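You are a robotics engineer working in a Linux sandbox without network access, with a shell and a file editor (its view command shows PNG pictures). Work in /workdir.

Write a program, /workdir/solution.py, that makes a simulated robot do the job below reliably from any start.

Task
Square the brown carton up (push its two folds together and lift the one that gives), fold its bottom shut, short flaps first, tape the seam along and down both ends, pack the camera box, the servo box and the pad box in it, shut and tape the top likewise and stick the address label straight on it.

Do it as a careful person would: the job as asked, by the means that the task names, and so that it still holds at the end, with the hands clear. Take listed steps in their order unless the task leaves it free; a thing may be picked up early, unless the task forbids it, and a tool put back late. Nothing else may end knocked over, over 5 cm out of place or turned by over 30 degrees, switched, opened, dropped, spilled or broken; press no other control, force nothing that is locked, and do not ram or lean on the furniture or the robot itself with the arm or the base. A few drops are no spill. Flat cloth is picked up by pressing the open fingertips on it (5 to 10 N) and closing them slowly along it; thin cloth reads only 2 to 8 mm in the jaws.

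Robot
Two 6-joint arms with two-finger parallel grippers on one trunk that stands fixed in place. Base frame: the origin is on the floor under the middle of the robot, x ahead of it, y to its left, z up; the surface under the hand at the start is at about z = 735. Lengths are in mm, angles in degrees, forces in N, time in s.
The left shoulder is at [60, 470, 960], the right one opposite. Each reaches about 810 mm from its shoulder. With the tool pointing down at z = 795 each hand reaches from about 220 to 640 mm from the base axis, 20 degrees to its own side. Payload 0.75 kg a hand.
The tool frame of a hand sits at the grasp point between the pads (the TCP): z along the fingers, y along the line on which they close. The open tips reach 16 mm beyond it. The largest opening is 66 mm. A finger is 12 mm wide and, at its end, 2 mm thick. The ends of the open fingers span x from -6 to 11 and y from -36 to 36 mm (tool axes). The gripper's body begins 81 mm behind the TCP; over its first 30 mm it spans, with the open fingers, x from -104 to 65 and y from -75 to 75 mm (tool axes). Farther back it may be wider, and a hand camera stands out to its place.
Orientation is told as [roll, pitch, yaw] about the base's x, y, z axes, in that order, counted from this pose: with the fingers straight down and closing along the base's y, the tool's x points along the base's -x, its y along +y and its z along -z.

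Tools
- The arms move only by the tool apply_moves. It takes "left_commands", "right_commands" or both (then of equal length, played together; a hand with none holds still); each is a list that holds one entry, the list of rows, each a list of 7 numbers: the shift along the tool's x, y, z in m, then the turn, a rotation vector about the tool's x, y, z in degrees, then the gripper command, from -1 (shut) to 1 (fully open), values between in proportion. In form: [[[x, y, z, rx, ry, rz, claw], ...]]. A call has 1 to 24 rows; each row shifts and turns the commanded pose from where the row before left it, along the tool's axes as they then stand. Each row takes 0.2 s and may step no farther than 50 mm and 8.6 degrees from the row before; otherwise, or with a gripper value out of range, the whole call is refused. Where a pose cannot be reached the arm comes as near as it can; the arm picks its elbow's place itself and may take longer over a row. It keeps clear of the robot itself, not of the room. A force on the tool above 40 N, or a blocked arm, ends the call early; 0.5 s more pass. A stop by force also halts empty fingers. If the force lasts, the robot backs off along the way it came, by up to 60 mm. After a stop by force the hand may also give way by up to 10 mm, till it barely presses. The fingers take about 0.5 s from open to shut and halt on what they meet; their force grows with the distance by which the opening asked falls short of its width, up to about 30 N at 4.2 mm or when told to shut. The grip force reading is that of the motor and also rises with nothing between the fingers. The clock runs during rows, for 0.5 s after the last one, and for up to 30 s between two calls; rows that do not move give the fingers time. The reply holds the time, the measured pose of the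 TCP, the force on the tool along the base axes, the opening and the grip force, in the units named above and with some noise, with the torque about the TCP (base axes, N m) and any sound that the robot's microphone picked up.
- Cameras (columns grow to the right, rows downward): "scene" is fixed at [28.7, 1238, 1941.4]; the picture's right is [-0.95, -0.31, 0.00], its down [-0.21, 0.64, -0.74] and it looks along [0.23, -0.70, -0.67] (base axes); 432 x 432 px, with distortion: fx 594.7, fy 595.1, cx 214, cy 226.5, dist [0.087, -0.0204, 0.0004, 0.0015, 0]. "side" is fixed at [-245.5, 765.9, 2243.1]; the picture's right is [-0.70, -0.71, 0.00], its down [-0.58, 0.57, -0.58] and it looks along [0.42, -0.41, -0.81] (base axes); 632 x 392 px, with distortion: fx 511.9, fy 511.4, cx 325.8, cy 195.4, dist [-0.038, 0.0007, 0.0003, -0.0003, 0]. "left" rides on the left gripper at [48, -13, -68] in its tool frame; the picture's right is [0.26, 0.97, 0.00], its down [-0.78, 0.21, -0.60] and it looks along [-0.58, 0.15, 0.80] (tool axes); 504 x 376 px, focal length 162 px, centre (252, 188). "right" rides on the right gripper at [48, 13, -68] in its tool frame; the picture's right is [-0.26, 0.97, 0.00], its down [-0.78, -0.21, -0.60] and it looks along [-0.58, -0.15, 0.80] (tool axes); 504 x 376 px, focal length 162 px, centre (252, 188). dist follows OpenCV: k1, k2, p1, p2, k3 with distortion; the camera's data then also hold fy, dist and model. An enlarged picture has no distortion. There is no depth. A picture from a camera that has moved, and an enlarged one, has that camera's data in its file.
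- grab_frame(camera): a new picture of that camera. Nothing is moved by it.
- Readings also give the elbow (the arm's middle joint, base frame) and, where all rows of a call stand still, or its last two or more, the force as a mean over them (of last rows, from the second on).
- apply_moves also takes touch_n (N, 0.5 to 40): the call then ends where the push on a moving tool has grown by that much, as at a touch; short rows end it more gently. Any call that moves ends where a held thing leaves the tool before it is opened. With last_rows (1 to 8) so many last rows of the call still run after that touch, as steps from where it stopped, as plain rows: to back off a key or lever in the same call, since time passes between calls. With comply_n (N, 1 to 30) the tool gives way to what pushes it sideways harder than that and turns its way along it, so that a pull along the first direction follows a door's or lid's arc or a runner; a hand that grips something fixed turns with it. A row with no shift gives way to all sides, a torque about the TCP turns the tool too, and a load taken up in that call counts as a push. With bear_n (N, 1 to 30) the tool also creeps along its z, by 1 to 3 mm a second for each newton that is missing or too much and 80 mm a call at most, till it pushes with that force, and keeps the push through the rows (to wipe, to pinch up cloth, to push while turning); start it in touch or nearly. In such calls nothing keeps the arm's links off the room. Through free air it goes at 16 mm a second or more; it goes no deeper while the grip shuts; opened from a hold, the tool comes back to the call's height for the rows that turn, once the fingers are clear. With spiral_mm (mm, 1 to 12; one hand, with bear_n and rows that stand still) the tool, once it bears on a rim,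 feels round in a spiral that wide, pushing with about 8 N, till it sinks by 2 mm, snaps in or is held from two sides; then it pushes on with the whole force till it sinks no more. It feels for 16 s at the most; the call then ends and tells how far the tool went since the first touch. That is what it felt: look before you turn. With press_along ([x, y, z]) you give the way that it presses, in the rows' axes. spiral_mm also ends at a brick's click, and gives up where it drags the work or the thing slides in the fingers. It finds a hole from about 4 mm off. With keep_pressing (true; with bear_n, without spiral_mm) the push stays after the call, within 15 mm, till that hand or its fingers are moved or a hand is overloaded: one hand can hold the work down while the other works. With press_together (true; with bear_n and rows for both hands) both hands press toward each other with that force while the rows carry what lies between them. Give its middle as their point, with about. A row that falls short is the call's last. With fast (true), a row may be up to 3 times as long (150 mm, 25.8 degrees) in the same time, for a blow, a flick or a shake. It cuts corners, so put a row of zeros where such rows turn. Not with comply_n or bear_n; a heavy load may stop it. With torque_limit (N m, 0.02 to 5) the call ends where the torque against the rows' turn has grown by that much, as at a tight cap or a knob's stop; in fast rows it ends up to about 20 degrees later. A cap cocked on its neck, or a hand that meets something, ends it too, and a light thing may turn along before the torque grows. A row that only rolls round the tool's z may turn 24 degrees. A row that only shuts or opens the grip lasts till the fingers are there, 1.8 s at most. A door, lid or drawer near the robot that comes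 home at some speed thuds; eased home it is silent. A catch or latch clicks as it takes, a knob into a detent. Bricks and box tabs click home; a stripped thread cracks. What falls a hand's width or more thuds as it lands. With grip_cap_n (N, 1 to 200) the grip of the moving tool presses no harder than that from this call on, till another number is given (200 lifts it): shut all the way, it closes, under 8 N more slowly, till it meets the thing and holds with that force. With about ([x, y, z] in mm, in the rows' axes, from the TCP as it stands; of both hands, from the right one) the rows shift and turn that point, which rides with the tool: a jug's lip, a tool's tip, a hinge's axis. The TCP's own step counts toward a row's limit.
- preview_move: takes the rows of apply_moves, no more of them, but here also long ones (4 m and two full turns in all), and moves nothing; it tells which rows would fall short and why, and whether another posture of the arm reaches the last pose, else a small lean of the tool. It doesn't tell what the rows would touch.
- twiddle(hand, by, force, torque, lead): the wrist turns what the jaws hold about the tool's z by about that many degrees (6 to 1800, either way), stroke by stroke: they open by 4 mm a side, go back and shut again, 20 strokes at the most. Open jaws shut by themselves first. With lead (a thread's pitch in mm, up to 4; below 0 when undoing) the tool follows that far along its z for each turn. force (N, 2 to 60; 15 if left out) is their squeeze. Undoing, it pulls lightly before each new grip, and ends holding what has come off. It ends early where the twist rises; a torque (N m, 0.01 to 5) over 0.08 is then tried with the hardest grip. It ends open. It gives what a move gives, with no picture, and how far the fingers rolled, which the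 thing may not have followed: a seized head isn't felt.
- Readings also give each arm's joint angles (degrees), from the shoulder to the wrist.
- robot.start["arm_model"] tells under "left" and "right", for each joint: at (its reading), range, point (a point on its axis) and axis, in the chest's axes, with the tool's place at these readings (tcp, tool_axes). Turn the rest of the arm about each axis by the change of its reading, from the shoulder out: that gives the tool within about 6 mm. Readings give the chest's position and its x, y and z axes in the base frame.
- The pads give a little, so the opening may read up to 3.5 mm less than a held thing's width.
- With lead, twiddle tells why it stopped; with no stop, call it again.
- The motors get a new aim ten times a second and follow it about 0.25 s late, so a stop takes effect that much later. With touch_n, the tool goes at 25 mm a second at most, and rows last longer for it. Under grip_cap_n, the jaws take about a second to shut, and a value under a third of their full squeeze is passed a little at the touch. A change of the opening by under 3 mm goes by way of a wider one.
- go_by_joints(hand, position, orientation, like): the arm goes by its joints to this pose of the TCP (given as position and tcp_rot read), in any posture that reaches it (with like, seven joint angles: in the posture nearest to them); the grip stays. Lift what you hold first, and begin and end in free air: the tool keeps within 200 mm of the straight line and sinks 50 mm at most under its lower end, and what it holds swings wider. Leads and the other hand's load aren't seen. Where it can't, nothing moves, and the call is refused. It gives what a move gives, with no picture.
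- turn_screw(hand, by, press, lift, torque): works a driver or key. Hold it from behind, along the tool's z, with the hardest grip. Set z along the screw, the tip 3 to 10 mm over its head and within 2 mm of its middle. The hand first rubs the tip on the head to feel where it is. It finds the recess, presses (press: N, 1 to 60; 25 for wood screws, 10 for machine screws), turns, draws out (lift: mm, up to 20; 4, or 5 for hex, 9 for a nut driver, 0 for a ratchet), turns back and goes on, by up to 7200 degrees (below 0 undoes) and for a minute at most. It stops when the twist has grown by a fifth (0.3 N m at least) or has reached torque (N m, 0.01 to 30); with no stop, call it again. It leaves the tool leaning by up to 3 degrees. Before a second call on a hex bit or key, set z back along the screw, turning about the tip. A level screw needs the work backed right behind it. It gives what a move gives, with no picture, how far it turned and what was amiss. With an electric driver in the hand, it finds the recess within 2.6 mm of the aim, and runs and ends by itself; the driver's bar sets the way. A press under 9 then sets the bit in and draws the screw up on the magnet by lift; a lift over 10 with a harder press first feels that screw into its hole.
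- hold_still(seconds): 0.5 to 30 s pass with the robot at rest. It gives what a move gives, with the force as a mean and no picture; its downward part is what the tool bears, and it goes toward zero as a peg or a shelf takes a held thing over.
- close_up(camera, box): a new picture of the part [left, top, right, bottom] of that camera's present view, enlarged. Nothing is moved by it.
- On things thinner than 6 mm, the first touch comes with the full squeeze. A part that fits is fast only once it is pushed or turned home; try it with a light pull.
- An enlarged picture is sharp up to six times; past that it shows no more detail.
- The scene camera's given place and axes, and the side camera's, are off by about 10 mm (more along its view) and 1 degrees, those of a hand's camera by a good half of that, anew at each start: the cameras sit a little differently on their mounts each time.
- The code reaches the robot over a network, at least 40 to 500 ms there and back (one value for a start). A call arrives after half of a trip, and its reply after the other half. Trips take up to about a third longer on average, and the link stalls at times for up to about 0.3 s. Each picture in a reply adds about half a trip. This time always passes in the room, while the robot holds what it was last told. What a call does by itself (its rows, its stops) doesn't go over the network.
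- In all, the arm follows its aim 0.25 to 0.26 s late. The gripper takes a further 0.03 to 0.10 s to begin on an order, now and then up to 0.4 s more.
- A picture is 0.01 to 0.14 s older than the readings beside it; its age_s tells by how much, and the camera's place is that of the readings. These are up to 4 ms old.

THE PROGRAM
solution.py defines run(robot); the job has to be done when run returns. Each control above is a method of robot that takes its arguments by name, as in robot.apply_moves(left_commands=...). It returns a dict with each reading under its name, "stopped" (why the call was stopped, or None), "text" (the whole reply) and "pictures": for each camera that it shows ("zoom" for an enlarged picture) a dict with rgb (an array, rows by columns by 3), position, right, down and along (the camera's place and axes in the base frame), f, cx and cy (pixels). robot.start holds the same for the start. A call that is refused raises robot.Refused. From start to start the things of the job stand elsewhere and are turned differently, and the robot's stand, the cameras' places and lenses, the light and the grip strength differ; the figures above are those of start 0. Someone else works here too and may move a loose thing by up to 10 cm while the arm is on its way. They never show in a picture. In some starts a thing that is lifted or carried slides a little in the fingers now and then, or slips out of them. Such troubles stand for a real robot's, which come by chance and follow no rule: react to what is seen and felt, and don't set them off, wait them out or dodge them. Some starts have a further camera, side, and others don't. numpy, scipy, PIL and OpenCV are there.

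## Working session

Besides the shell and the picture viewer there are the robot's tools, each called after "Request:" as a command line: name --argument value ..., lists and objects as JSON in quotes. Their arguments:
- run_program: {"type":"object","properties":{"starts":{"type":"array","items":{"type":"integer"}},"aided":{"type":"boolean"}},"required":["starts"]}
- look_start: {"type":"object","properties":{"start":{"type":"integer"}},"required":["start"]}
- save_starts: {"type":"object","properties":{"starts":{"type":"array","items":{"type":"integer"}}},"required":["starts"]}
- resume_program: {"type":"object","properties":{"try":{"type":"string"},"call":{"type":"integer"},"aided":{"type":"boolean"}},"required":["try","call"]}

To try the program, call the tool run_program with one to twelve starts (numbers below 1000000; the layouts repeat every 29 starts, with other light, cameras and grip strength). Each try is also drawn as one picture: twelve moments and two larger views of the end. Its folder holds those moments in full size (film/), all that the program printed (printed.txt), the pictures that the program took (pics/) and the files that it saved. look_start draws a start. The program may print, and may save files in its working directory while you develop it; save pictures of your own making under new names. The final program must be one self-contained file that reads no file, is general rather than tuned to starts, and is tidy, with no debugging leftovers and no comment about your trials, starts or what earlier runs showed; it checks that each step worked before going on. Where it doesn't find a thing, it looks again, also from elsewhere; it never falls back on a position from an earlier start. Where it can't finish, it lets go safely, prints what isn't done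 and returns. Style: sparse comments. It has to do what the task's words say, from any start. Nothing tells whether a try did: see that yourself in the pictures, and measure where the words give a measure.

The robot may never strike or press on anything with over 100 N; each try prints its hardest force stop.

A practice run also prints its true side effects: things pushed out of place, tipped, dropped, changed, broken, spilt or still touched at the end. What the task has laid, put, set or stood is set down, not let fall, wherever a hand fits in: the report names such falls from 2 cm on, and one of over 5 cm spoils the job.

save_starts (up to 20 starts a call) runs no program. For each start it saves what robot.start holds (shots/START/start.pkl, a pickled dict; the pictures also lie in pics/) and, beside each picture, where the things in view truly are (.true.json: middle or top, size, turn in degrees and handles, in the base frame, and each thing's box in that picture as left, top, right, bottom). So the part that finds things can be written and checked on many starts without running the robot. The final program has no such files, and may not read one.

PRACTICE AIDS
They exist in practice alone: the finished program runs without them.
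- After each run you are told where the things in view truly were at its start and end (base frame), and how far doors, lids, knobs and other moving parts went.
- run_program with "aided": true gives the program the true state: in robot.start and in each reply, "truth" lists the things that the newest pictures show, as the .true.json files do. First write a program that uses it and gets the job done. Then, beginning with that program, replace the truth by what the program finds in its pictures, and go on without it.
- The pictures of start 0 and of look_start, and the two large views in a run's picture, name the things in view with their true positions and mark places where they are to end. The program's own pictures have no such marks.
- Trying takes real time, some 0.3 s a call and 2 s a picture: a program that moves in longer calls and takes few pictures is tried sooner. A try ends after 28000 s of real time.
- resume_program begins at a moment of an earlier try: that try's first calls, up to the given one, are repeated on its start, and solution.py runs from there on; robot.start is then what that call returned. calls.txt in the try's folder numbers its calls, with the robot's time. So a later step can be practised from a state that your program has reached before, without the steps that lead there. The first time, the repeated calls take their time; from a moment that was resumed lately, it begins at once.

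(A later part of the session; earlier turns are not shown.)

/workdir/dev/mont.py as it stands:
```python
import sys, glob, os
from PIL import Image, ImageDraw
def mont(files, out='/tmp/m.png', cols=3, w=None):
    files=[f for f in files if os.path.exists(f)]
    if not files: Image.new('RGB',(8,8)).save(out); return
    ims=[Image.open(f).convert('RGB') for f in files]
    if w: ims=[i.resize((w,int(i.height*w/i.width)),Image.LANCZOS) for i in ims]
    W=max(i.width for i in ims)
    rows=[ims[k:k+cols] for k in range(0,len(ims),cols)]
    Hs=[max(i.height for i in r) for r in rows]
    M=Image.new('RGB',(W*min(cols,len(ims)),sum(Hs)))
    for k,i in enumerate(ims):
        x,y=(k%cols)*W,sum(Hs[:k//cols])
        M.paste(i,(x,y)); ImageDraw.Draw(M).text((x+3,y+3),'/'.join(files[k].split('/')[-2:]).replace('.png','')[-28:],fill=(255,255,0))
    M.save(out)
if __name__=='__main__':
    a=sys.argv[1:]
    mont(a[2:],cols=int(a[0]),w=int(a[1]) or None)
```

Request:
run_program --starts '[3,23,12]' --aided true

```text
start 3: the program ran to its end; ended at 249 s after 164 calls; force stops 0; side effects: packing table hole punch was pushed out of place; picture: runs/114_start3/film.png
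truly, at the start (base frame, mm): brown carton middle [396.0, 57.0, 737.0], turned -76.0 degrees; camera box middle [627.0, 90.0, 752.0], turned 59.0 degrees; brown carton inside top [353.0, 46.0, 813.0], turned -76.0 degrees; servo box middle [348.0, 297.0, 755.0], turned -35.0 degrees; pad box middle [458.0, 318.0, 751.0], turned 67.0 degrees; address label middle [378.0, -461.0, 810.0], turned -71.0 degrees; brown carton back bottom flap middle [346.0, -110.0, 746.0], turned to 0.0 degrees (shut 90.0, open 0.0); brown carton back wall middle [432.0, -88.0, 746.0], turned to 178.0 degrees (shut 90.0, open 0.0); brown carton front bottom flap middle [310.0, 35.0, 737.0], turned to 0.0 degrees (shut 90.0, open 0.0); brown carton left wall middle [387.0, 91.0, 743.0], turned to 2.0 degrees (shut 90.0, open 0.0); brown carton left bottom flap middle [305.0, 71.0, 743.0], turned to 0.0 degrees (shut 90.0, open 0.0); brown carton left top flap middle [470.0, 112.0, 743.0], turned to 0.0 degrees (shut 90.0, open 0.0); brown carton back top flap middle [518.0, -67.0, 746.0], turned to 0.0 degrees (shut 90.0, open 0.0); brown carton front top flap middle [482.0, 78.0, 737.0], turned to 0.0 degrees (shut 90.0, open 0.0); red tape gun middle [482.0, -271.0, 764.0], turned 4.0 degrees; ball of twine middle [485.0, 520.0, 770.0], turned -90.0 degrees
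truly, at the end (base frame, mm): brown carton middle [396.0, 57.0, 737.0], turned -76.0 degrees; camera box middle [627.0, 90.0, 752.0], turned 59.0 degrees; brown carton inside top [353.0, 46.0, 813.0], turned -76.0 degrees; servo box middle [348.0, 297.0, 755.0], turned -35.0 degrees; pad box middle [458.0, 318.0, 751.0], turned 67.0 degrees; address label middle [378.0, -461.0, 810.0], turned -71.0 degrees; label feeder middle [409.0, -450.0, 772.0], turned -71.0 degrees; brown carton back bottom flap middle [346.0, -110.0, 746.0], turned to 0.0 degrees (shut 90.0, open 0.0); ball of twine middle [485.0, 520.0, 770.0], turned -90.0 degrees; brown carton left wall middle [387.0, 91.0, 743.0], turned to 2.0 degrees (shut 90.0, open 0.0); brown carton back wall middle [432.0, -88.0, 746.0], turned to 178.0 degrees (shut 90.0, open 0.0); brown carton left bottom flap middle [305.0, 71.0, 743.0], turned to 0.0 degrees (shut 90.0, open 0.0); brown carton left top flap middle [470.0, 112.0, 743.0], turned to 0.0 degrees (shut 90.0, open 0.0); brown carton front bottom flap middle [310.0, 35.0, 737.0], turned to 0.0 degrees (shut 90.0, open 0.0); brown carton front top flap middle [482.0, 78.0, 737.0], turned to 0.0 degrees (shut 90.0, open 0.0); brown carton back top flap middle [518.0, -67.0, 746.0], turned to 0.0 degrees (shut 90.0, open 0.0)
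truly, parts that move: brown carton back bottom flap turns from 90 (shut) to 0 (open) degrees: 0 at the start, 0 to 0 on the way, 0 at the end; brown carton back wall turns from 90 (shut) to 0 (open) degrees: 178 at the start, 178 to 178 on the way, 178 at the end; brown carton front bottom flap turns from 90 (shut) to 0 (open) degrees: 0 at the start, 0 to 0 on the way, 0 at the end; brown carton left wall turns from 90 (shut) to 0 (open) degrees: 2 at the start, 2 to 2 on the way, 2 at the end; brown carton left bottom flap turns from 90 (shut) to 0 (open) degrees: 0 at the start, 0 to 0 on the way, 0 at the end; brown carton left top flap turns from 90 (shut) to 0 (open) degrees: 0 at the start, 0 to 0 on the way, 0 at the end; brown carton back top flap turns from 90 (shut) to 0 (open) degrees: 0 at the start, 0 to 0 on the way, 0 at the end; brown carton front top flap turns from 90 (shut) to 0 (open) degrees: 0 at the start, 0 to 0 on the way, 0 at the end

start 23: the program ran to its end; ended at 373 s after 268 calls; force stops 0; side effects: pk gun is still touched; picture: runs/114_start23/film.png
truly, at the start (base frame, mm): brown carton middle [397.0, 222.0, 737.0], turned -80.0 degrees; camera box middle [572.0, 284.0, 752.0], turned -74.0 degrees; brown carton inside top [353.0, 214.0, 813.0], turned -80.0 degrees; servo box middle [384.0, 491.0, 755.0], turned 76.0 degrees; pad box middle [681.0, 379.0, 751.0], turned 173.0 degrees; address label middle [539.0, -349.0, 810.0], turned -127.0 degrees; brown carton back bottom flap middle [334.0, 59.0, 746.0], turned to 0.0 degrees (shut 90.0, open 0.0); brown carton back wall middle [422.0, 74.0, 746.0], turned to 178.0 degrees (shut 90.0, open 0.0); brown carton front bottom flap middle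 [309.0, 207.0, 737.0], turned to 0.0 degrees (shut 90.0, open 0.0); brown carton left bottom flap middle [307.0, 242.0, 743.0], turned to 0.0 degrees (shut 90.0, open 0.0); brown carton back top flap middle [510.0, 89.0, 746.0], turned to 0.0 degrees (shut 90.0, open 0.0); brown carton left wall middle [391.0, 257.0, 743.0], turned to 2.0 degrees (shut 90.0, open 0.0); red tape gun middle [493.0, -156.0, 764.0], turned -6.0 degrees; brown carton front top flap middle [484.0, 237.0, 737.0], turned to 0.0 degrees (shut 90.0, open 0.0); brown carton left top flap middle [475.0, 271.0, 743.0], turned to 0.0 degrees (shut 90.0, open 0.0); ball of twine middle [485.0, 620.0, 770.0], turned -90.0 degrees
truly, at the end (base frame, mm): brown carton middle [405.0, 236.0, 737.0], turned -86.0 degrees; camera box middle [572.0, 284.0, 752.0], turned -74.0 degrees; brown carton inside top [360.0, 233.0, 813.0], turned -86.0 degrees; servo box middle [384.0, 491.0, 755.0], turned 76.0 degrees; pad box middle [681.0, 379.0, 751.0], turned 173.0 degrees; address label middle [576.0, -353.0, 810.0], turned -126.0 degrees; red tape gun middle [503.0, -241.0, 789.0], turned -67.0 degrees; label feeder middle [603.0, -372.0, 772.0], turned -126.0 degrees; brown carton right top flap middle [502.0, 58.0, 739.0], turned to 0.0 degrees (shut 90.0, open 0.0); brown carton left bottom flap middle [318.0, 265.0, 743.0], turned to 0.0 degrees (shut 90.0, open 0.0); brown carton right bottom flap middle [333.0, 46.0, 739.0], turned to -0.0 degrees (shut 90.0, open 0.0); brown carton left wall middle [402.0, 271.0, 743.0], turned to 2.0 degrees (shut 90.0, open 0.0); brown carton back wall middle [415.0, 87.0, 746.0], turned to 178.0 degrees (shut 90.0, open 0.0); brown carton back top flap middle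 [504.0, 93.0, 746.0], turned to 0.0 degrees (shut 90.0, open 0.0); brown carton front bottom flap middle [316.0, 230.0, 737.0], turned to 0.0 degrees (shut 90.0, open 0.0); brown carton back bottom flap middle [327.0, 80.0, 746.0], turned to 0.0 degrees (shut 90.0, open 0.0)
truly, parts that move: brown carton back bottom flap turns from 90 (shut) to 0 (open) degrees: 0 at the start, 0 to 0 on the way, 0 at the end; brown carton back wall turns from 90 (shut) to 0 (open) degrees: 178 at the start, 178 to 178 on the way, 178 at the end; brown carton front bottom flap turns from 90 (shut) to 0 (open) degrees: 0 at the start, 0 to 0 on the way, 0 at the end; brown carton left bottom flap turns from 90 (shut) to 0 (open) degrees: 0 at the start, 0 to 0 on the way, 0 at the end; brown carton back top flap turns from 90 (shut) to 0 (open) degrees: 0 at the start, 0 to 0 on the way, 0 at the end; brown carton left wall turns from 90 (shut) to 0 (open) degrees: 2 at the start, 2 to 2 on the way, 2 at the end; brown carton front top flap turns from 90 (shut) to 0 (open) degrees: 0 at the start, 0 to 0 on the way, 0 at the end; brown carton left top flap turns from 90 (shut) to 0 (open) degrees: 0 at the start, 0 to 0 on the way, 0 at the end

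start 12: the program ran to its end; ended at 149 s after 117 calls; force stops 0; side effects: none; picture: runs/114_start12/film.png
truly, at the start (base frame, mm): brown carton middle [326.0, 100.0, 737.0], turned -69.0 degrees; camera box middle [515.0, 306.0, 752.0], turned -172.0 degrees; brown carton inside top [284.0, 85.0, 813.0], turned -69.0 degrees; servo box middle [312.0, 285.0, 755.0], turned 100.0 degrees; pad box middle [298.0, 437.0, 751.0], turned -41.0 degrees; address label middle [453.0, -420.0, 810.0], turned -101.0 degrees; brown carton back bottom flap middle [297.0, -71.0, 746.0], turned to 0.0 degrees (shut 90.0, open 0.0); brown carton right bottom flap middle [313.0, -103.0, 739.0], turned to -0.0 degrees (shut 90.0, open 0.0); brown carton back wall middle [379.0, -39.0, 746.0], turned to 178.0 degrees (shut 90.0, open 0.0); brown carton right wall middle [392.0, -72.0, 739.0], turned to 2.0 degrees (shut 90.0, open 0.0); brown carton front bottom flap middle [243.0, 69.0, 737.0], turned to 0.0 degrees (shut 90.0, open 0.0); brown carton left bottom flap middle [234.0, 103.0, 743.0], turned to 0.0 degrees (shut 90.0, open 0.0); ball of twine middle [385.0, 570.0, 770.0], turned -90.0 degrees; brown carton back top flap middle [462.0, -8.0, 746.0], turned to 0.0 degrees (shut 90.0, open 0.0); brown carton left wall middle [313.0, 133.0, 743.0], turned to 2.0 degrees (shut 90.0, open 0.0); brown carton left top flap middle [392.0, 164.0, 743.0], turned to 0.0 degrees (shut 90.0, open 0.0)
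truly, at the end (base frame, mm): camera box middle [515.0, 306.0, 752.0], turned -172.0 degrees; brown carton inside top [284.0, 85.0, 813.0], turned -69.0 degrees; servo box middle [312.0, 285.0, 755.0], turned 100.0 degrees; pad box middle [298.0, 437.0, 751.0], turned -41.0 degrees; address label middle [453.0, -420.0, 810.0], turned -101.0 degrees; label feeder middle [485.0, -426.0, 772.0], turned -101.0 degrees; brown carton left top flap middle [392.0, 164.0, 743.0], turned to 0.0 degrees (shut 90.0, open 0.0); brown carton left wall middle [313.0, 133.0, 743.0], turned to 2.0 degrees (shut 90.0, open 0.0); red tape gun middle [582.0, -340.0, 762.0], turned 141.0 degrees; brown carton front top flap middle [409.0, 132.0, 737.0], turned to 0.0 degrees (shut 90.0, open 0.0); brown carton right bottom flap middle [313.0, -103.0, 739.0], turned to -0.0 degrees (shut 90.0, open 0.0); ball of twine middle [385.0, 570.0, 770.0], turned -90.0 degrees; brown carton left bottom flap middle [234.0, 103.0, 743.0], turned to 0.0 degrees (shut 90.0, open 0.0); brown carton back bottom flap middle [297.0, -71.0, 746.0], turned to 0.0 degrees (shut 90.0, open 0.0); brown carton front bottom flap middle [243.0, 69.0, 737.0], turned to 0.0 degrees (shut 90.0, open 0.0); brown carton back wall middle [379.0, -39.0, 746.0], turned to 178.0 degrees (shut 90.0, open 0.0)
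truly, parts that move: brown carton back bottom flap turns from 90 (shut) to 0 (open) degrees: 0 at the start, 0 to 0 on the way, 0 at the end; brown carton right bottom flap turns from 90 (shut) to 0 (open) degrees: -0 at the start, -0 to -0 on the way, -0 at the end; brown carton back wall turns from 90 (shut) to 0 (open) degrees: 178 at the start, 178 to 178 on the way, 178 at the end; brown carton right wall turns from 90 (shut) to 0 (open) degrees: 2 at the start, 2 to 2 on the way, 2 at the end; brown carton front bottom flap turns from 90 (shut) to 0 (open) degrees: 0 at the start, 0 to 0 on the way, 0 at the end; brown carton left bottom flap turns from 90 (shut) to 0 (open) degrees: 0 at the start, 0 to 0 on the way, 0 at the end; brown carton back top flap turns from 90 (shut) to 0 (open) degrees: 0 at the start, 0 to 0 on the way, 0 at the end; brown carton left wall turns from 90 (shut) to 0 (open) degrees: 2 at the start, 2 to 2 on the way, 2 at the end
```

```bash
cd /workdir; for s in 3 23 12; do echo "--- $s"; sed -n '/gun test/,$p' runs/114_start$s/log.txt | grep -v '^  \. \|     fit\|0.00 None\|TROUBLE.*slipped' | cut -c1-170; done; python3 dev/mont.py 3 520 $(for s in 3 23 12; do ls runs/114_start$s/film/11_*; done)
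```

```text
--- 3
===== 17 gun test
   find tape gun (480 -277 3.9) TRUE [482.0, -271.0, 764.0] 4.0 tilt 0
===== drop 0 34 40
   >> fallen ([709.0, -426.0, 784.0], 143.0, 90, 4)
   sight gun on its reel 2.12 (708 -434 142.7) TRUE [709.0, -426.0, 784.0] 143.0 tilt 90
   sight gun on its roller 1.43 (703 -430 143.8) TRUE [709.0, -426.0, 784.0] 143.0 tilt 90
   toppled
   sight gun on its reel 2.98 (744 -392 124.3) TRUE [745.0, -383.0, 784.0] 125.0 tilt 90
   sight gun on its roller 1.53 (738 -389 125.5) TRUE [745.0, -383.0, 784.0] 125.0 tilt 90
   toppled
   sight gun on its reel 1.06 (766 -363 83.3) TRUE [768.0, -356.0, 789.0] 79.0 tilt 65
   toppled
TROUBLE the fallen tape gun is nowhere to be seen ['fetch_gun:1888', 'sight_fallen_gun:1850']
   >> lost ([803.0, -353.0, 787.0], 65.0, 53, 3)
--- 23
===== 17 gun test
   find tape gun (511 -214 -6.5) TRUE [509.0, -217.0, 764.0] -7.0 tilt 0
===== drop 0 35 37
   >> fallen ([632.0, -299.0, 800.0], 120.0, 90, 0)
   sight gun on its reel 0.73 (637 -298 119.8) TRUE [632.0, -299.0, 800.0] 120.0 tilt 90
   toppled
   sight gun on its plate 2.64 (758 -263 115.0) TRUE [751.0, -267.0, 766.0] 115.0 tilt 2
   sight gun on its hub 1.72 (751 -267 132.9) TRUE [751.0, -267.0, 766.0] 115.0 tilt 2
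   plan_haul (758 -263 115.0) (450 -177 115.0)
   find tape gun (756 -262 114.7) TRUE [751.0, -267.0, 766.0] 115.0 tilt 2
   sight tape gun 1.12 (455 -174 136.5) TRUE [451.0, -178.0, 764.0] 137.0 tilt 0
   find tape gun (455 -174 136.5) TRUE [451.0, -178.0, 764.0] 137.0 tilt 0
   >> fetched ([451.0, -178.0, 764.0], 137.0, 0, 0)
   find tape gun (455 -175 136.5) TRUE [451.0, -178.0, 764.0] 137.0 tilt 0
===== drop 1 0 33
   >> fallen ([548.0, -172.0, 762.0], -167.0, 176, 0)
   sight gun on its plate 1.02 (552 -159 -184.4) TRUE [548.0, -172.0, 762.0] -167.0 tilt 176
   sight gun on its hub 1.18 (552 -168 -167.1) TRUE [548.0, -172.0, 762.0] -167.0 tilt 176
   plan_haul (552 -168 -167.1) (456 -195 -167.1)
   sight gun on its hub 0.64 (553 -167 -163.5) TRUE [548.0, -172.0, 762.0] -167.0 tilt 176
   find gun on its hub (553 -167 -163.5) 
   sight gun on its hub 0.55 (461 -193 -162.0) TRUE [457.0, -198.0, 762.0] -165.0 tilt 176
   find gun on its hub (461 -193 -162.0) 
   find gun on its hub (456 -201 -162.0) 
   turned
   sight gun on its plate 4.25 (481 -226 -173.7) TRUE [477.0, -231.0, 764.0] -174.0 tilt 0
   sight gun on its hub 2.22 (484 -234 -156.7) TRUE [477.0, -231.0, 764.0] -174.0 tilt 0
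   sight gun on its roller 0.48 (495 -214 -167.4) TRUE [477.0, -231.0, 764.0] -174.0 tilt 0
   >> fetched ([477.0, -231.0, 764.0], -174.0, 0, 0)
   find tape gun (481 -228 -173.6) TRUE [477.0, -231.0, 764.0] -174.0 tilt 0
TROUBLE stopped in row 8 (right hand): the arm was blocked; the commanded pose is now the measured one ['nudge_gun:1585', 'go:758', 'send:739', 'check:729']
   in_hand sag 0.0 [ 35.  -16.5  -6. ] force 32.4 [[0.03], [0.07], [0.03], [0.09], [0.04], [0.05], [0.33], [0.1], [0.09], [0.1], [0.09], [0.1]]
   in_hand sag 48.5 [ 55.9 -16.5  33.5] force 32.8 [[0.02], [0.06], [0.03], [0.02], [0.07], [0.05], [0.18], [0.05], [0.07], [0.04], [0.04], [0.38]]
   >> lost ([503.0, -241.0, 789.0], -67.0, 12, 0)
--- 12
===== 17 gun test
   find tape gun (461 -251 8.3) TRUE [461.0, -243.0, 764.0] 9.0 tilt 0
===== drop 0 33 40
   >> fallen ([582.0, -340.0, 762.0], 141.0, 176, 0)
TROUBLE the fallen tape gun is nowhere to be seen ['fetch_gun:1888', 'sight_fallen_gun:1850']
   >> lost ([582.0, -340.0, 762.0], 141.0, 176, 0)
```

```bash
cd /workdir; ls dev dev/src; wc -l dev/src/*.py; cat dev/b.sh; cat dev/extra.py | head -80
```

```text
dev:
L
an1.py
an2.py
an3.py
an4.py
an5.py
an6.py
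an7.py
b.sh
bot.py
ck.py
draw.py
dry.py
dry2.py
e1.py
e2.py
e3.py
e4.py
e5.py
extra.py
eye.py
feas.py
fitk.py
fitk2.py
gmap.py
gun1.py
hook.py
inh.py
inh2.py
inh3.py
inh4.py
inh5.py
job.py
jt.py
kin.py
lay.py
lg.sh
lib0.py
maps.py
mk.sh
mont.py
ortho.py
pl.py
replay.py
src
src_bak_1300
src_bak_1405
src_bak_1600
src_bak_1735
src_bak_1905
sub.py
t1.py
vis0.py
wrap.py

dev/src:
a_geometry.py
b_vision.py
c_motion.py
d_poses.py
e_plan.py
f_job.py
g_run.py
   253 dev/src/a_geometry.py
   375 dev/src/b_vision.py
   209 dev/src/c_motion.py
   318 dev/src/d_poses.py
   156 dev/src/e_plan.py
   909 dev/src/f_job.py
    10 dev/src/g_run.py
  2230 total
#!/bin/bash
# b.sh LAST RETRY [run-folder-prefix step]   (dev build)   |   b.sh final
cd /workdir
if [ "$1" = final ]; then cat dev/src/[a-g]_*.py > solution.py; python3 -m py_compile solution.py && echo built final; exit; fi
R=None
if [ -n "$3" ]; then F=$(ls /workdir/runs/$3*/ck_$(printf %02d $4).pkl | head -1); R="'$F'"; python3 -c "import pickle;print('resume at call',pickle.load(open('$F','rb'))['_n'])"; fi
cat dev/src/[a-f]_*.py dev/hook.py > solution.py
echo "LAST, RETRY, RESUME = $1, $2, $R" >> solution.py
python3 -m py_compile solution.py && echo built $R
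if [ -f dev/extra.py ]; then cat dev/extra.py >> solution.py; fi
_sight = Workplace.sight
def sight(self, name, views, guess=None):
    o = _sight(self, name, views, guess)
    if 'gun' in name and not guess: log('   sight', name, '%.2f' % o[0], short(o[1]), truth('tape gun')); picture('sight ' + name)
    return o
Workplace.sight = sight
_ph = plan_haul
def plan_haul(*a):
    o = _ph(*a); log('   plan_haul', short(a[2]), short(o)); return o
traced(Job, 'turn_gun', lambda s, o, *a: log('   turned'))
traced(Job, 'topple_gun', lambda s, o, *a: log('   toppled'))
def run(robot):
    job = Job(robot); job.attempt(job.survey); job.attempt(job.nudge_gun); log('===== 17 gun test')
    job.carton = job.station._replace(z=RIM_UPRIGHT)
    stations = (170, 70, 0), FAR_END, (125, 12, 0), (0, 12, 12), (-125, 12, 58), NEAR_END
    _, ready = easiest_posture([rolling(job.carton, GUN_GRIPPED, *at) for at in stations])
    rng = np.random.default_rng(int(abs(job.gun_home.x) * 100))
    def gun(tag):
        job.look(MIDDLE - 200 * EY, 450, []); t = STATE['T'].get('red tape gun')
        log('   >>', tag, t and (t['centre'], t['yaw'], t['tilt'], STATE['n'] - t['n']))
    try:
        for k in range(4):
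            try:
                job.grip_gun()
                job.go(job.arms[RIGHT].goal.moved(180 * EZ))
                track = between(job.arms[RIGHT].q, WRIST_OVER, 6) + between(WRIST_OVER, ready, 4)
                cut = len(track) - int(rng.integers(2, 9)) if k % 2 == 0 else int(rng.integers(0, len(track)))
                job.send({RIGHT: [(q, 40 if cut <= i < cut + 3 else 0, ZERO) for i, q in enumerate(track + [ready] * 4)]})
                log('===== drop', k, cut, len(track)); job.wait(1)
                job.gun_grip()
            except Trouble as e: log('   TROUBLE', e); job.let_go()
            gun('fallen')
            job.fetch_gun(); gun('fetched')
            if k % 2: job.nudge_gun(); gun('back')
    except Trouble as e:
        log('TROUBLE', e, [f'{f.name}:{f.lineno}' for f in traceback.extract_tb(e.__traceback__)][1:5]); job.let_go(); gun('lost')
```

```bash
cd /workdir; cat dev/src/a_geometry.py | sed -n 1,200p; grep -n "def " dev/src/f_job.py
```

```text
"""Makes up a carton, packs three boxes in it, tapes it shut and labels it. Units: mm, degrees, N."""
import re
from contextlib import suppress
from itertools import accumulate, compress, product
from typing import Callable, NamedTuple

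import cv2
import numpy as np
from scipy import ndimage
from scipy.spatial.transform import Rotation

LEFT, RIGHT = 'left', 'right'
SIDE = {LEFT: 1, RIGHT: -1}
OTHER = {LEFT: RIGHT, RIGHT: LEFT}
EX, EY, EZ = np.eye(3)
ZERO = np.zeros(3)
TABLE = 735.0
norm = np.linalg.norm


class Trouble(Exception):
    """A step did not go as planned."""


class Refusal(Trouble):
    """The robot turned a call down, and nothing moved."""


# ---------------------------------------------------------------- geometry

def vec(*values):
    return np.array(values, float)


def unit(v):
    return v / norm(v)


def sin(angle):
    return np.sin(np.radians(angle))


def cos(angle):
    return np.cos(np.radians(angle))


def level(heading):
    return vec(cos(heading), sin(heading), 0)


def heading(v):
    return np.degrees(np.arctan2(v[1], v[0]))


def wrap(angle, period=360):
    return (angle + period / 2) % period - period / 2


def turn(rotation_vector):
    return cv2.Rodrigues(np.radians(rotation_vector))[0]


def turn_between(R0, R1):
    return np.degrees(Rotation.from_matrix(R0.T @ R1).as_rotvec())


def leaning(direction, angle):
    """Straight down, swung toward a level direction."""
    return direction * sin(angle) - EZ * cos(angle)


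def aim(z, x):
    y = unit(np.cross(z, x))
    return np.c_[np.cross(y, unit(z)), y, unit(z)]


class Frame(NamedTuple):
    """A level frame with the axes e (along) and w (across, to the left of e)."""
    x: float
    y: float
    yaw: float
    z: float = TABLE

    @property
    def e(self):
        return level(self.yaw)

    @property
    def w(self):
        return level(self.yaw + 90)

    @property
    def R(self):
        return turn(self.yaw * EZ)

    def at(self, along=0, across=0, up=0):
        return vec(self.x, self.y, self.z + up) + along * self.e + across * self.w

    def shifted(self, along, across=0, yaw=0):
        return Frame(*self.at(along, across)[:2], self.yaw + yaw, self.z)

    def raised(self, up):
        return self._replace(z=self.z + up)

    def toward(self, other, share):
        return Frame(*(vec(*self) + share * (vec(*other) - vec(*self))))

    def near(self, other, mm, degrees):
        return np.hypot(self.x - other.x, self.y - other.y) < mm and abs(wrap(self.yaw - other.yaw, 180)) < degrees


class Pose(NamedTuple):
    """Where a hand is to be, its opening (None keeps it) and the force that it is to exert."""
    hand: str
    p: np.ndarray
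    R: np.ndarray
    jaw: float = None
    push: np.ndarray = ZERO

    def moved(self, shift):
        return self._replace(p=self.p + shift, push=ZERO)

    def toward(self, other, share):
        swing = share * turn_between(self.R, other.R)
        return Pose(self.hand, self.p + share * (other.p - self.p), self.R @ turn(swing))

    def strides(self, other, mm, degrees):
        return max(norm(other.p - self.p) / mm, norm(turn_between(self.R, other.R)) / degrees)

    def opened(self, jaw):
        return self._replace(jaw=jaw)


TIP = vec(2.5, 0, 16)


def fingertip(hand, point, R, normal=ZERO, jaw=0, force=0):
    """The pose whose fingertips touch a surface with this outward normal."""
    stand_off = 5.1 * abs(normal @ R[:, 0]) + 2 * abs(normal @ R[:, 1])
    return Pose(hand, point + stand_off * normal - R @ TIP, R, jaw, -force * normal)


# ---------------------------------------------------------------- kinematics

UPPER_ARM, FOREARM, HAND = vec(59.55, 0, 300), 300.0, 200.0
LOWEST, HIGHEST = vec(-175, -104, 2, -175, -105, -175), vec(175, 70, 178, 175, 126, 175)
FLANGE = np.array([EZ, EY, -EX])
DOWN = np.diag([-1.0, 1.0, -1.0])


def shoulder(hand):
    return vec(60, 470 * SIDE[hand], 960)


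def chain(hand, q):
    """The tool's place and axes, and the axis and a pivot of each joint."""
    mirror = -SIDE[hand]
    R1 = turn(mirror * q[0] * EZ)
    R3 = R1 @ turn((q[1] + q[2] - 90) * EY)
    R4 = R3 @ turn(mirror * q[3] * EX)
    R6 = R4 @ turn(q[4] * EY) @ turn(mirror * q[5] * EX)
    base = shoulder(hand)
    elbow = base + R1 @ turn(q[1] * EY) @ UPPER_ARM
    wrist = elbow + FOREARM * R3[:, 0]
    axes = np.array([mirror * EZ, R1[:, 1], R1[:, 1], mirror * R3[:, 0], R4[:, 1], mirror * R6[:, 0]])
    return wrist + HAND * R6[:, 0], R6 @ FLANGE, axes, np.array([base, base, elbow, wrist, wrist, wrist])


def forward(hand, q):
    return Pose(hand, *chain(hand, q)[:2])


def wrist_reach(pose):
    return pose.p - HAND * pose.R[:, 2] - shoulder(pose.hand)


def postures(pose):
    """Both sets of joint angles that give a pose; out of reach, the arm is stretched toward it."""
    mirror, reach, upper = -SIDE[pose.hand], wrist_reach(pose), norm(UPPER_ARM)
    out, yaw = norm(reach[:2]), heading(reach)
    corner = (upper ** 2 + reach @ reach - FOREARM ** 2) / (2 * upper * norm(reach))
    lean = heading((reach[2], out)) - np.degrees(np.arccos(np.clip(corner, -1, 1)))
    slope = lean + wrap(heading((reach[2] - upper * cos(lean), out - upper * sin(lean))) - lean)
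    lift = lean - heading(UPPER_ARM[::-2])
    M = (turn(yaw * EZ) @ turn((slope - 90) * EY)).T @ pose.R @ FLANGE.T
    twist, roll = heading((-M[2, 0], M[1, 0])), heading(M[0, :0:-1])
    bend = np.degrees(np.arccos(np.clip(M[0, 0], -1, 1)))
    return [vec(mirror * yaw, lift, slope - lift, mirror * wrap(twist + flip), sign * bend, mirror * wrap(roll + flip))
            for flip, sign in ((0, 1), (180, -1))]


def inverse(pose, near):
    options = postures(pose)
    for q in options:
        q[3:] = near[3:] + wrap(q[3:] - near[3:])
    return min(options, key=lambda q: np.abs(q - near).sum())


def headroom(q):
    return min((q - LOWEST).min(), (HIGHEST - q).min())
12:    def __init__(self, robot):
18:    def approach(self, *path):
29:    def approach_both(self, *legs):
33:    def rest(self, *hands):
37:    def note(self, name, place):
42:    def lose(self, *names):
46:    def sight(self, name, views, guess=None):
50:        def shape(x, parts=kind.shapes[0]):
53:        def likeliest(views):
59:        def coloured(views, solid, axes, middle):
76:    def spot(self, name, views, guess=None):
79:    def find(self, name, views=None):
92:    def come_near(self, name, path_to):
102:    def fit_carton(self, shape, guesses, spread, height):
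121:    def locate_lying(self, *shears):
126:    def locate(self, *states):
134:    def review(self):
143:    def come_to_carton(self, *paths):
159:    def check_hold(self, hand):
163:    def gun_grip(self):
178:    def __init__(self, robot):
183:    def attempt(self, step, *arguments):
196:    def let_go(self):
203:    def ease_off(self, hand):
207:    def back_off(self, hand):
212:    def set_down(self, hand):
227:    def forget_load(self, hand):
233:    def calibrate(self):
237:        def shape(x):
259:    def survey(self):
269:    def nudge_gun(self):
281:    def slide(self, name, goal, press, force):
294:    def slide_box(self, name, keep_out=()):
298:        def press(place, up, force=0):
309:    def make_room(self):
332:    def pry(self, hand, squeeze):
360:    def bend_past_square(self):
386:    def square(self):
396:    def check_squeeze(self):
401:    def tip_over(self):
406:        def clamp(frame, roll, up=0):
422:    def stand_up(self):
430:    def fold_short_flaps(self):
436:        def both(*at):
456:    def go_to_station(self, mm=10, degrees=4):
476:    def fold_long_flaps(self):
491:    def flip(self):
496:        def pinch(frame, roll, tilt, up=0):
512:    def is_bottom_up(self):
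521:    def turn_over(self):
529:    def sight_fallen_gun(self):
543:    def topple_gun(self, lie):
550:    def haul_gun(self, name):
552:        def press(place, up, force=0):
561:    def turn_gun(self, lie):
574:    def fetch_gun(self):
587:    def grip_gun(self):
599:    def lower_gun(self):
611:    def right_gun(self):
625:    def take_gun(self):
640:    def put_gun(self):
649:    def roll(self, *stations, push=ZERO, twist=0, deeper=ZERO, speed=25):
656:    def lay_on_wall(self, along, heights, lean, force, twist):
668:    def lay_on_seam(self, *stations, speed=40):
673:    def tape_far_end(self):
683:    def tape_seam(self):
695:    def tape_near_end(self):
708:    def tape_contrasts(self, rim):
714:    def is_taped(self):
719:    def tape(self, last):
744:    def spread_long_flaps(self):
756:    def plan_pick(self, name, place):
769:    def put_box_back(self):
780:    def grip_box(self, name):
797:    def is_packed(self, name):
805:    def pack(self, name):
827:    def take_label(self):
844:    def lay_label(self):
859:    def label_on(self, rim):
867:    def stick_label(self):
884:    def dab(self, rim, *spots):
890:    def steps(self):
```

```bash
cd /workdir; sed -n 1,330p dev/src/f_job.py
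```

```text
# ---------------------------------------------------------------- the job

MIDDLE = vec(480, 0, TABLE)
OPEN, TUCKED, SPRUNG, SHUT = (0, 0, 0, 0), (0, 86, 0, 86), (50, 88, 50, 88), (90, 90, 90, 90)
SPREAD = -48, 0, -48, 0
SLIPS = (0, 0), (0, -12), (0, 12), (5, -25), (10, -38), (18, -50)


class Workplace(Body):
    """Finds things and gets about between them."""

    def __init__(self, robot):
        super().__init__(robot)
        self.bench, self.places, self.held = Bench(), {}, {}
        self.carton, self.shear, self.flaps = None, 2, OPEN
        self.carton_views = []

    def approach(self, *path):
        """Brings a hand to the first pose of a path, in the posture that suits all of it."""
        hand, jaw = path[0].hand, 66 if path[0].jaw is None else path[0].jaw
        if hand in self.held:
            raise Trouble(f'the {hand} hand is not free')
        if jaw < self.arms[hand].jaw:
            self.jaws(hand, jaw)
        self.travel(hand, easiest_posture(path)[1], self.bench.gap)
        if jaw > self.arms[hand].jaw:
            self.jaws(hand, jaw)

    def approach_both(self, *legs):
        for path in zip(*legs):
            self.approach(*path)

    def rest(self, *hands):
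        for hand in hands or SIDE:
            self.approach(resting(hand))

    def note(self, name, place):
        self.places[name] = place
        self.bench.bulk[name] = put(KINDS[name].bulk, place)
        return place

    def lose(self, *names):
        for name, known in product(names, (self.places, self.bench.bulk)):
            known.pop(name, None)

    def sight(self, name, views, guess=None):
        """How well the views show a thing, and its place: near the guess or else anywhere."""
        kind = KINDS[name]

        def shape(x, parts=kind.shapes[0]):
            return put(parts, Frame(*x, kind.z))

        def likeliest(views):
            allowed = self.bench.gap(GRID + (kind.z + 5) * EZ, name, 'unknown') > 5
            rough = search(views, shape, kind.look, kind.yaws, vec(*MIDDLE[:2], kind.z), allowed)
            allowed &= norm(GRID[..., :2] - rough[:2], axis=-1) < 60
            return search(views, shape, kind.look, kind.yaws, vec(*rough[:2], kind.z), allowed)

        def coloured(views, solid, axes, middle):
            inner = .6 * solid.points @ axes.T + middle
            return any(kind.look.colour(view.colours(inner)).mean() > .15 for view in views)

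        # An arm may hide the thing from some views, so each view makes a guess of its own as well.
        guesses = [guess[:3]] if guess else [likeliest(some) for some in (views, *zip(views))]
        for parts in kind.shapes:
            found = []
            for start in guesses:
                x, support = fit(views, lambda x: shape(x, parts), kind.look, start, (15, 15, 10))
                clear = list(compress(views, support > .5))
                if np.mean([coloured(clear, *part) for part in shape(x, parts)]) > .5:
                    found.append((support @ support, Frame(*x, kind.z)))
            if found:
                return max(found)
        return 0, None

    def spot(self, name, views, guess=None):
        return self.sight(name, views, guess)[1]

    def find(self, name, views=None):
        """Looks where the thing was last seen, then all over the table, then from other places."""
        hand, known = KINDS[name].hand, self.places.get(name)
        place = known and self.spot(name, self.look(known.at(), 320 if name == 'carton' else 190, [hand]), known)
        place = place or self.spot(name, views or self.look(MIDDLE, 750, [hand]))
        for x, y in (340, 340), (300, 500), (440, 200), (300, 150), (480, 440):
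            if not place:
                self.approach(lookout(hand, x, y))
                place = self.spot(name, self.look(MIDDLE, 750, [hand]))
        if not place:
            raise Trouble(f'the {name} is nowhere to be seen')
        return self.note(name, place)

    def come_near(self, name, path_to):
        """Hovers at a thing till it is seen to be still there; path_to gives the hand's poses for a place."""
        for _ in range(4):
            place = self.places[name]
            path = path_to(place)
            self.approach(*path)
            if self.find(name).near(place, 10, 8) and norm(self.arms[path[0].hand].goal.p - path[0].p) < 5:
                return self.places[name]
        raise Trouble(f'the {name} does not stay put')

    def fit_carton(self, shape, guesses, spread, height):
        """The best fit from the guesses at the carton's state, of which the first is the likeliest."""
        place, near = self.carton[:3], self.carton._replace(z=height).at()
        for strayed in False, True:
            if strayed:
                self.approach_both([lookout(hand, 300, 440) for hand in SIDE])
            views = self.look(near, 300)
            if strayed:
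                around = norm(GRID - near * (1, 1, 0), axis=-1) < 160
                place = search(views[2:] or views, lambda x: shape(vec(*x, *guesses[0])), CARTON_LOOK,
                               self.carton.yaw + np.arange(-60, 61, 10), near, around)
            fits = [fit(views, shape, CARTON_LOOK, (*place, *guess), spread, (28, 16, 8, 4, 2.5)) for guess in guesses]
            scores = [support.sum() - .005 * np.abs(x[3:] - guess).sum() for (x, support), guess in zip(fits, guesses)]
            x, support = fits[np.argmax([scores[0] + .1, *scores[1:]])]
            if np.sort(support)[-2:].mean() > .35:
                self.bench.bulk['carton'], self.carton_views = shape(x), views
                return x
        raise Trouble('the carton is not as it should be')

    def locate_lying(self, *shears):
        x = self.fit_carton(lying_carton, [[shear] for shear in shears], (20, 20, 8, 15), TABLE + 70)
        self.carton, self.shear = Frame(*x[:3]), x[3]
        return self.carton

    def locate(self, *states):
        """The standing carton's rim; states are the flap angles that it may have."""
        rim = self.carton.z
        x = self.fit_carton(lambda x: standing_carton(x, rim), [(90, *flaps) for flaps in states or [self.flaps]],
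                            (15, 15, 6, 1.5, 8, 8, 8, 8), rim - 40)
        self.carton, self.flaps = Frame(*x[:3], rim), x[4:]
        return self.carton

    def review(self):
        """Sees how the carton lies or stands after a mishap."""
        if self.carton.z > TABLE:
            self.locate(self.flaps, OPEN, TUCKED, SPRUNG, SHUT, SPREAD)
            return
        self.locate_lying(self.shear, 2, 45, 90, 135)
        if sin(self.shear) < .4:
            self.find('carton')

    def come_to_carton(self, *paths):
        """Brings each hand to the beginning of its path, and sees that the carton is still where it was."""
        was = self.carton
        parts = placed(self.bench.bulk['carton'], was.R.T, -was.R.T @ was.at())
        for path in paths:
            self.approach(*path)
        x, support = fit(self.look(was._replace(z=TABLE + 90).at(), 300), lambda x: put(parts, Frame(*x, was.z)),
                         CARTON_LOOK, was[:3], (15, 15, 6), (28, 16, 8, 4))
        if support.max() < .3 or not was.near(Frame(*x), 10, 4):
            self.rest()
            self.review()
            if not self.carton.near(was, 6, 3):
                raise Trouble('the carton has been moved')
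            for path in paths:
                self.approach(*path)

    def check_hold(self, hand):
        if self.opening(hand) < 12:
            raise Trouble(f'the {self.held[hand][0]} has slipped out of the fingers')

    def gun_grip(self):
        """The grip on the gun, which may have slid and tilted in the fingers."""
        self.check_hold(RIGHT)
        (name, grip), view, tool = self.held[RIGHT], self.view(RIGHT), self.pose(RIGHT)
        fits = [fit([view], lambda x: placed(placed(parts, *grip.slid(*x)), tool.R, tool.p), look,
                    (along, 0, pitch, 0), (6, 3, 6, 1), (12, 8, 4, 2, 1))
                for (parts, look), (along, pitch) in product(HELD_GUN, SLIPS)]
        x, support = max(fits, key=lambda f: f[1][0] - .003 * abs(f[0][2]))
        if support[0] > .35 and np.abs(x[:3]).max() > 1.2:
            grip = grip.slid(*x[:3])
        self.held[RIGHT], self.arms[RIGHT].contact = (name, grip), grip.p + grip.R @ GUN_ROLLER
        return grip


class Job(Workplace):
    def __init__(self, robot):
        super().__init__(robot)
        self.station = self.gun_home = self.gun_rest = None
        self.overfold = 134

    def attempt(self, step, *arguments):
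        for tries_left in (2, 1, 0):
            try:
                return step(*arguments)
            except Trouble as trouble:
                self.let_go()
                if not tries_left:
                    raise
                print(f'Trying the step again, as {trouble}.')
            if self.carton:
                with suppress(Trouble):
                    self.review()

    def let_go(self):
        """Backs both hands off, sets down what they hold and parks them."""
        actions = self.back_off, self.set_down, self.set_down, self.rest
        for hand, action in [*product(self.held, [self.ease_off]), *product(SIDE, actions)]:
            with suppress(Trouble):
                action(hand)

    def ease_off(self, hand):
        now = self.arms[hand].goal
        self.go(now.moved(-np.clip(2 * now.push, -12, 12)), speed=40)

    def back_off(self, hand):
        if hand not in self.held:
            now = self.arms[hand].goal
            self.go(within_reach(now.moved(45 * EZ - 25 * now.R[:, 2])), speed=80)

    def set_down(self, hand):
        name, _ = self.held.get(hand, (None, None))
        arm = self.arms[hand]
        if name and norm(self.pose(hand).p - arm.goal.p) > 35 and not self.jump(hand, arm.q):
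            self.restart()
        if name == 'label':
            self.lay_label()
        elif name == 'tape gun' and self.opening(hand) > 12:
            self.put_gun()
        elif name == 'tape gun':
            self.lose(name)
        elif name in BOXES and self.opening(hand) > 12:
            self.put_box_back()
        self.forget_load(hand)

    def forget_load(self, hand):
        self.held.pop(hand, None)
        self.arms[hand].weight, self.arms[hand].contact = 0, TIP

    # Getting ready

    def calibrate(self):
        """Fits the errors of arms and cameras to many views of the flat carton."""
        kind = KINDS['carton']

        def shape(x):
            return put(FLAT, Frame(*x))

        for hand in SIDE:
            self.approach(lookout(hand))
        guess = search(self.look(MIDDLE, 750), shape, kind.look, kind.yaws, MIDDLE, GRID[..., 0] < 700)
        target = Frame(*guess).at(SHORT / 2)
        before, views = self.look(target, 300), []
        for hand in SIDE:
            for q in calibration_postures(hand, target, self.bench.gap):
                self.travel(hand, q, self.bench.gap)
                views.append(self.view(hand))
            self.approach(lookout(hand))
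        views = before + views + self.look(target, 300)
        self.rig.values[:] = 0
        x, support = fit(views, shape, kind.look, guess, (30, 30, 8), (55, 40, 25, 12, 6, 3, 2), self.rig)
        if np.median(support) < .4 or np.abs(support[:len(before)] - support[-len(before):]).max() > .3:
            self.rig.values[:] = 0
            raise Trouble('the views of the carton disagree')
        self.note('carton', Frame(*x))
        return views

    def survey(self):
        self.bench, self.places = Bench(), {}
        views = self.calibrate()
        overview = self.look(MIDDLE, 750)
        for name in 'tape gun', 'label', *BOXES:
            self.find(name, overview)
        self.bench.map(views + overview)
        self.gun_home = self.places['tape gun']
        self.station, self.gun_rest = plan_station(self.bench, self.gun_home)

    def nudge_gun(self):
        self.fetch_gun()
        if self.places['tape gun'].near(self.gun_rest, 10, 6):
            return
        if self.grip_gun().near(self.gun_rest, 100, 30):
            self.go(self.arms[RIGHT].goal.moved(20 * EZ), gripping(self.gun_rest, 20).opened(0), speed=50)
        else:
            self.go(self.arms[RIGHT].goal.moved(180 * EZ))
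            self.swing(RIGHT, postures(gripping(self.gun_rest, 180))[0])
        self.put_gun()
        self.approach(lookout(RIGHT))

    def slide(self, name, goal, press, force):
        """Draws a thing to a goal; press gives the fingertips' pose over a place."""
        place = self.places[name]
        self.approach(press(place, 60), press(place, 0), press(goal, 0))
        if self.find(name).near(place, 8, 10):
            self.go(press(place, 8))
            self.go(press(place, 1), press(place, -1, force), speed=30)
            self.go(press(goal, -1, force), speed=60)
            self.go(press(goal, 3), press(goal, 70), speed=80)
            self.note(name, goal)
            self.jaws(KINDS[name].hand, 66)
            self.find(name)

    def slide_box(self, name, keep_out=()):
        """Draws a box out of the way and into reach, with the fingertips on its top."""
        top = BOXES[name][2] / 2

        def press(place, up, force=0):
            return pressing(LEFT, place.at(up=top + up) - 7 * way, force, 26)

        for _ in range(5):
            place = self.places[name]
            goal = plan_box(self.bench, name, place, self.station, keep_out)
            if goal.near(place, 1, 1):
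                return
            way = unit(goal.at() - place.at())
            self.slide(name, goal, press, 4)

    def make_room(self):
        """Moves the boxes and the flat carton to where the work needs them."""
        for _ in range(4):
            flat = self.places['carton']
            goal = plan_flat(self.bench, flat)
            hands = [part for pose in squaring_poses(goal) for part in placed(GRIPPER + FINGERS, pose.R, pose.p)]
            for name in sorted(BOXES, key=lambda name: -self.places[name].y):
                self.slide_box(name, flat_sweep(flat, goal) + hands)
            if flat.near(goal, 10, 4):
                break
            self.approach_both(dragging(flat, 70), dragging(flat, 0), dragging(goal, 0))
            if self.find('carton').near(flat, 10, 4):
                self.go(dragging(flat, 12))
                self.go(dragging(flat, 2), dragging(flat, -1, 6), speed=30)
                self.go(*[dragging(flat.toward(goal, t), -1, 6) for t in (.25, .5, .75, 1)], speed=60)
                self.go(dragging(goal, 3), dragging(goal, 80), speed=80)
                self.note('carton', goal)
            self.rest()
            self.find('carton')
        self.carton = self.places['carton']

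    # Making the carton up
```

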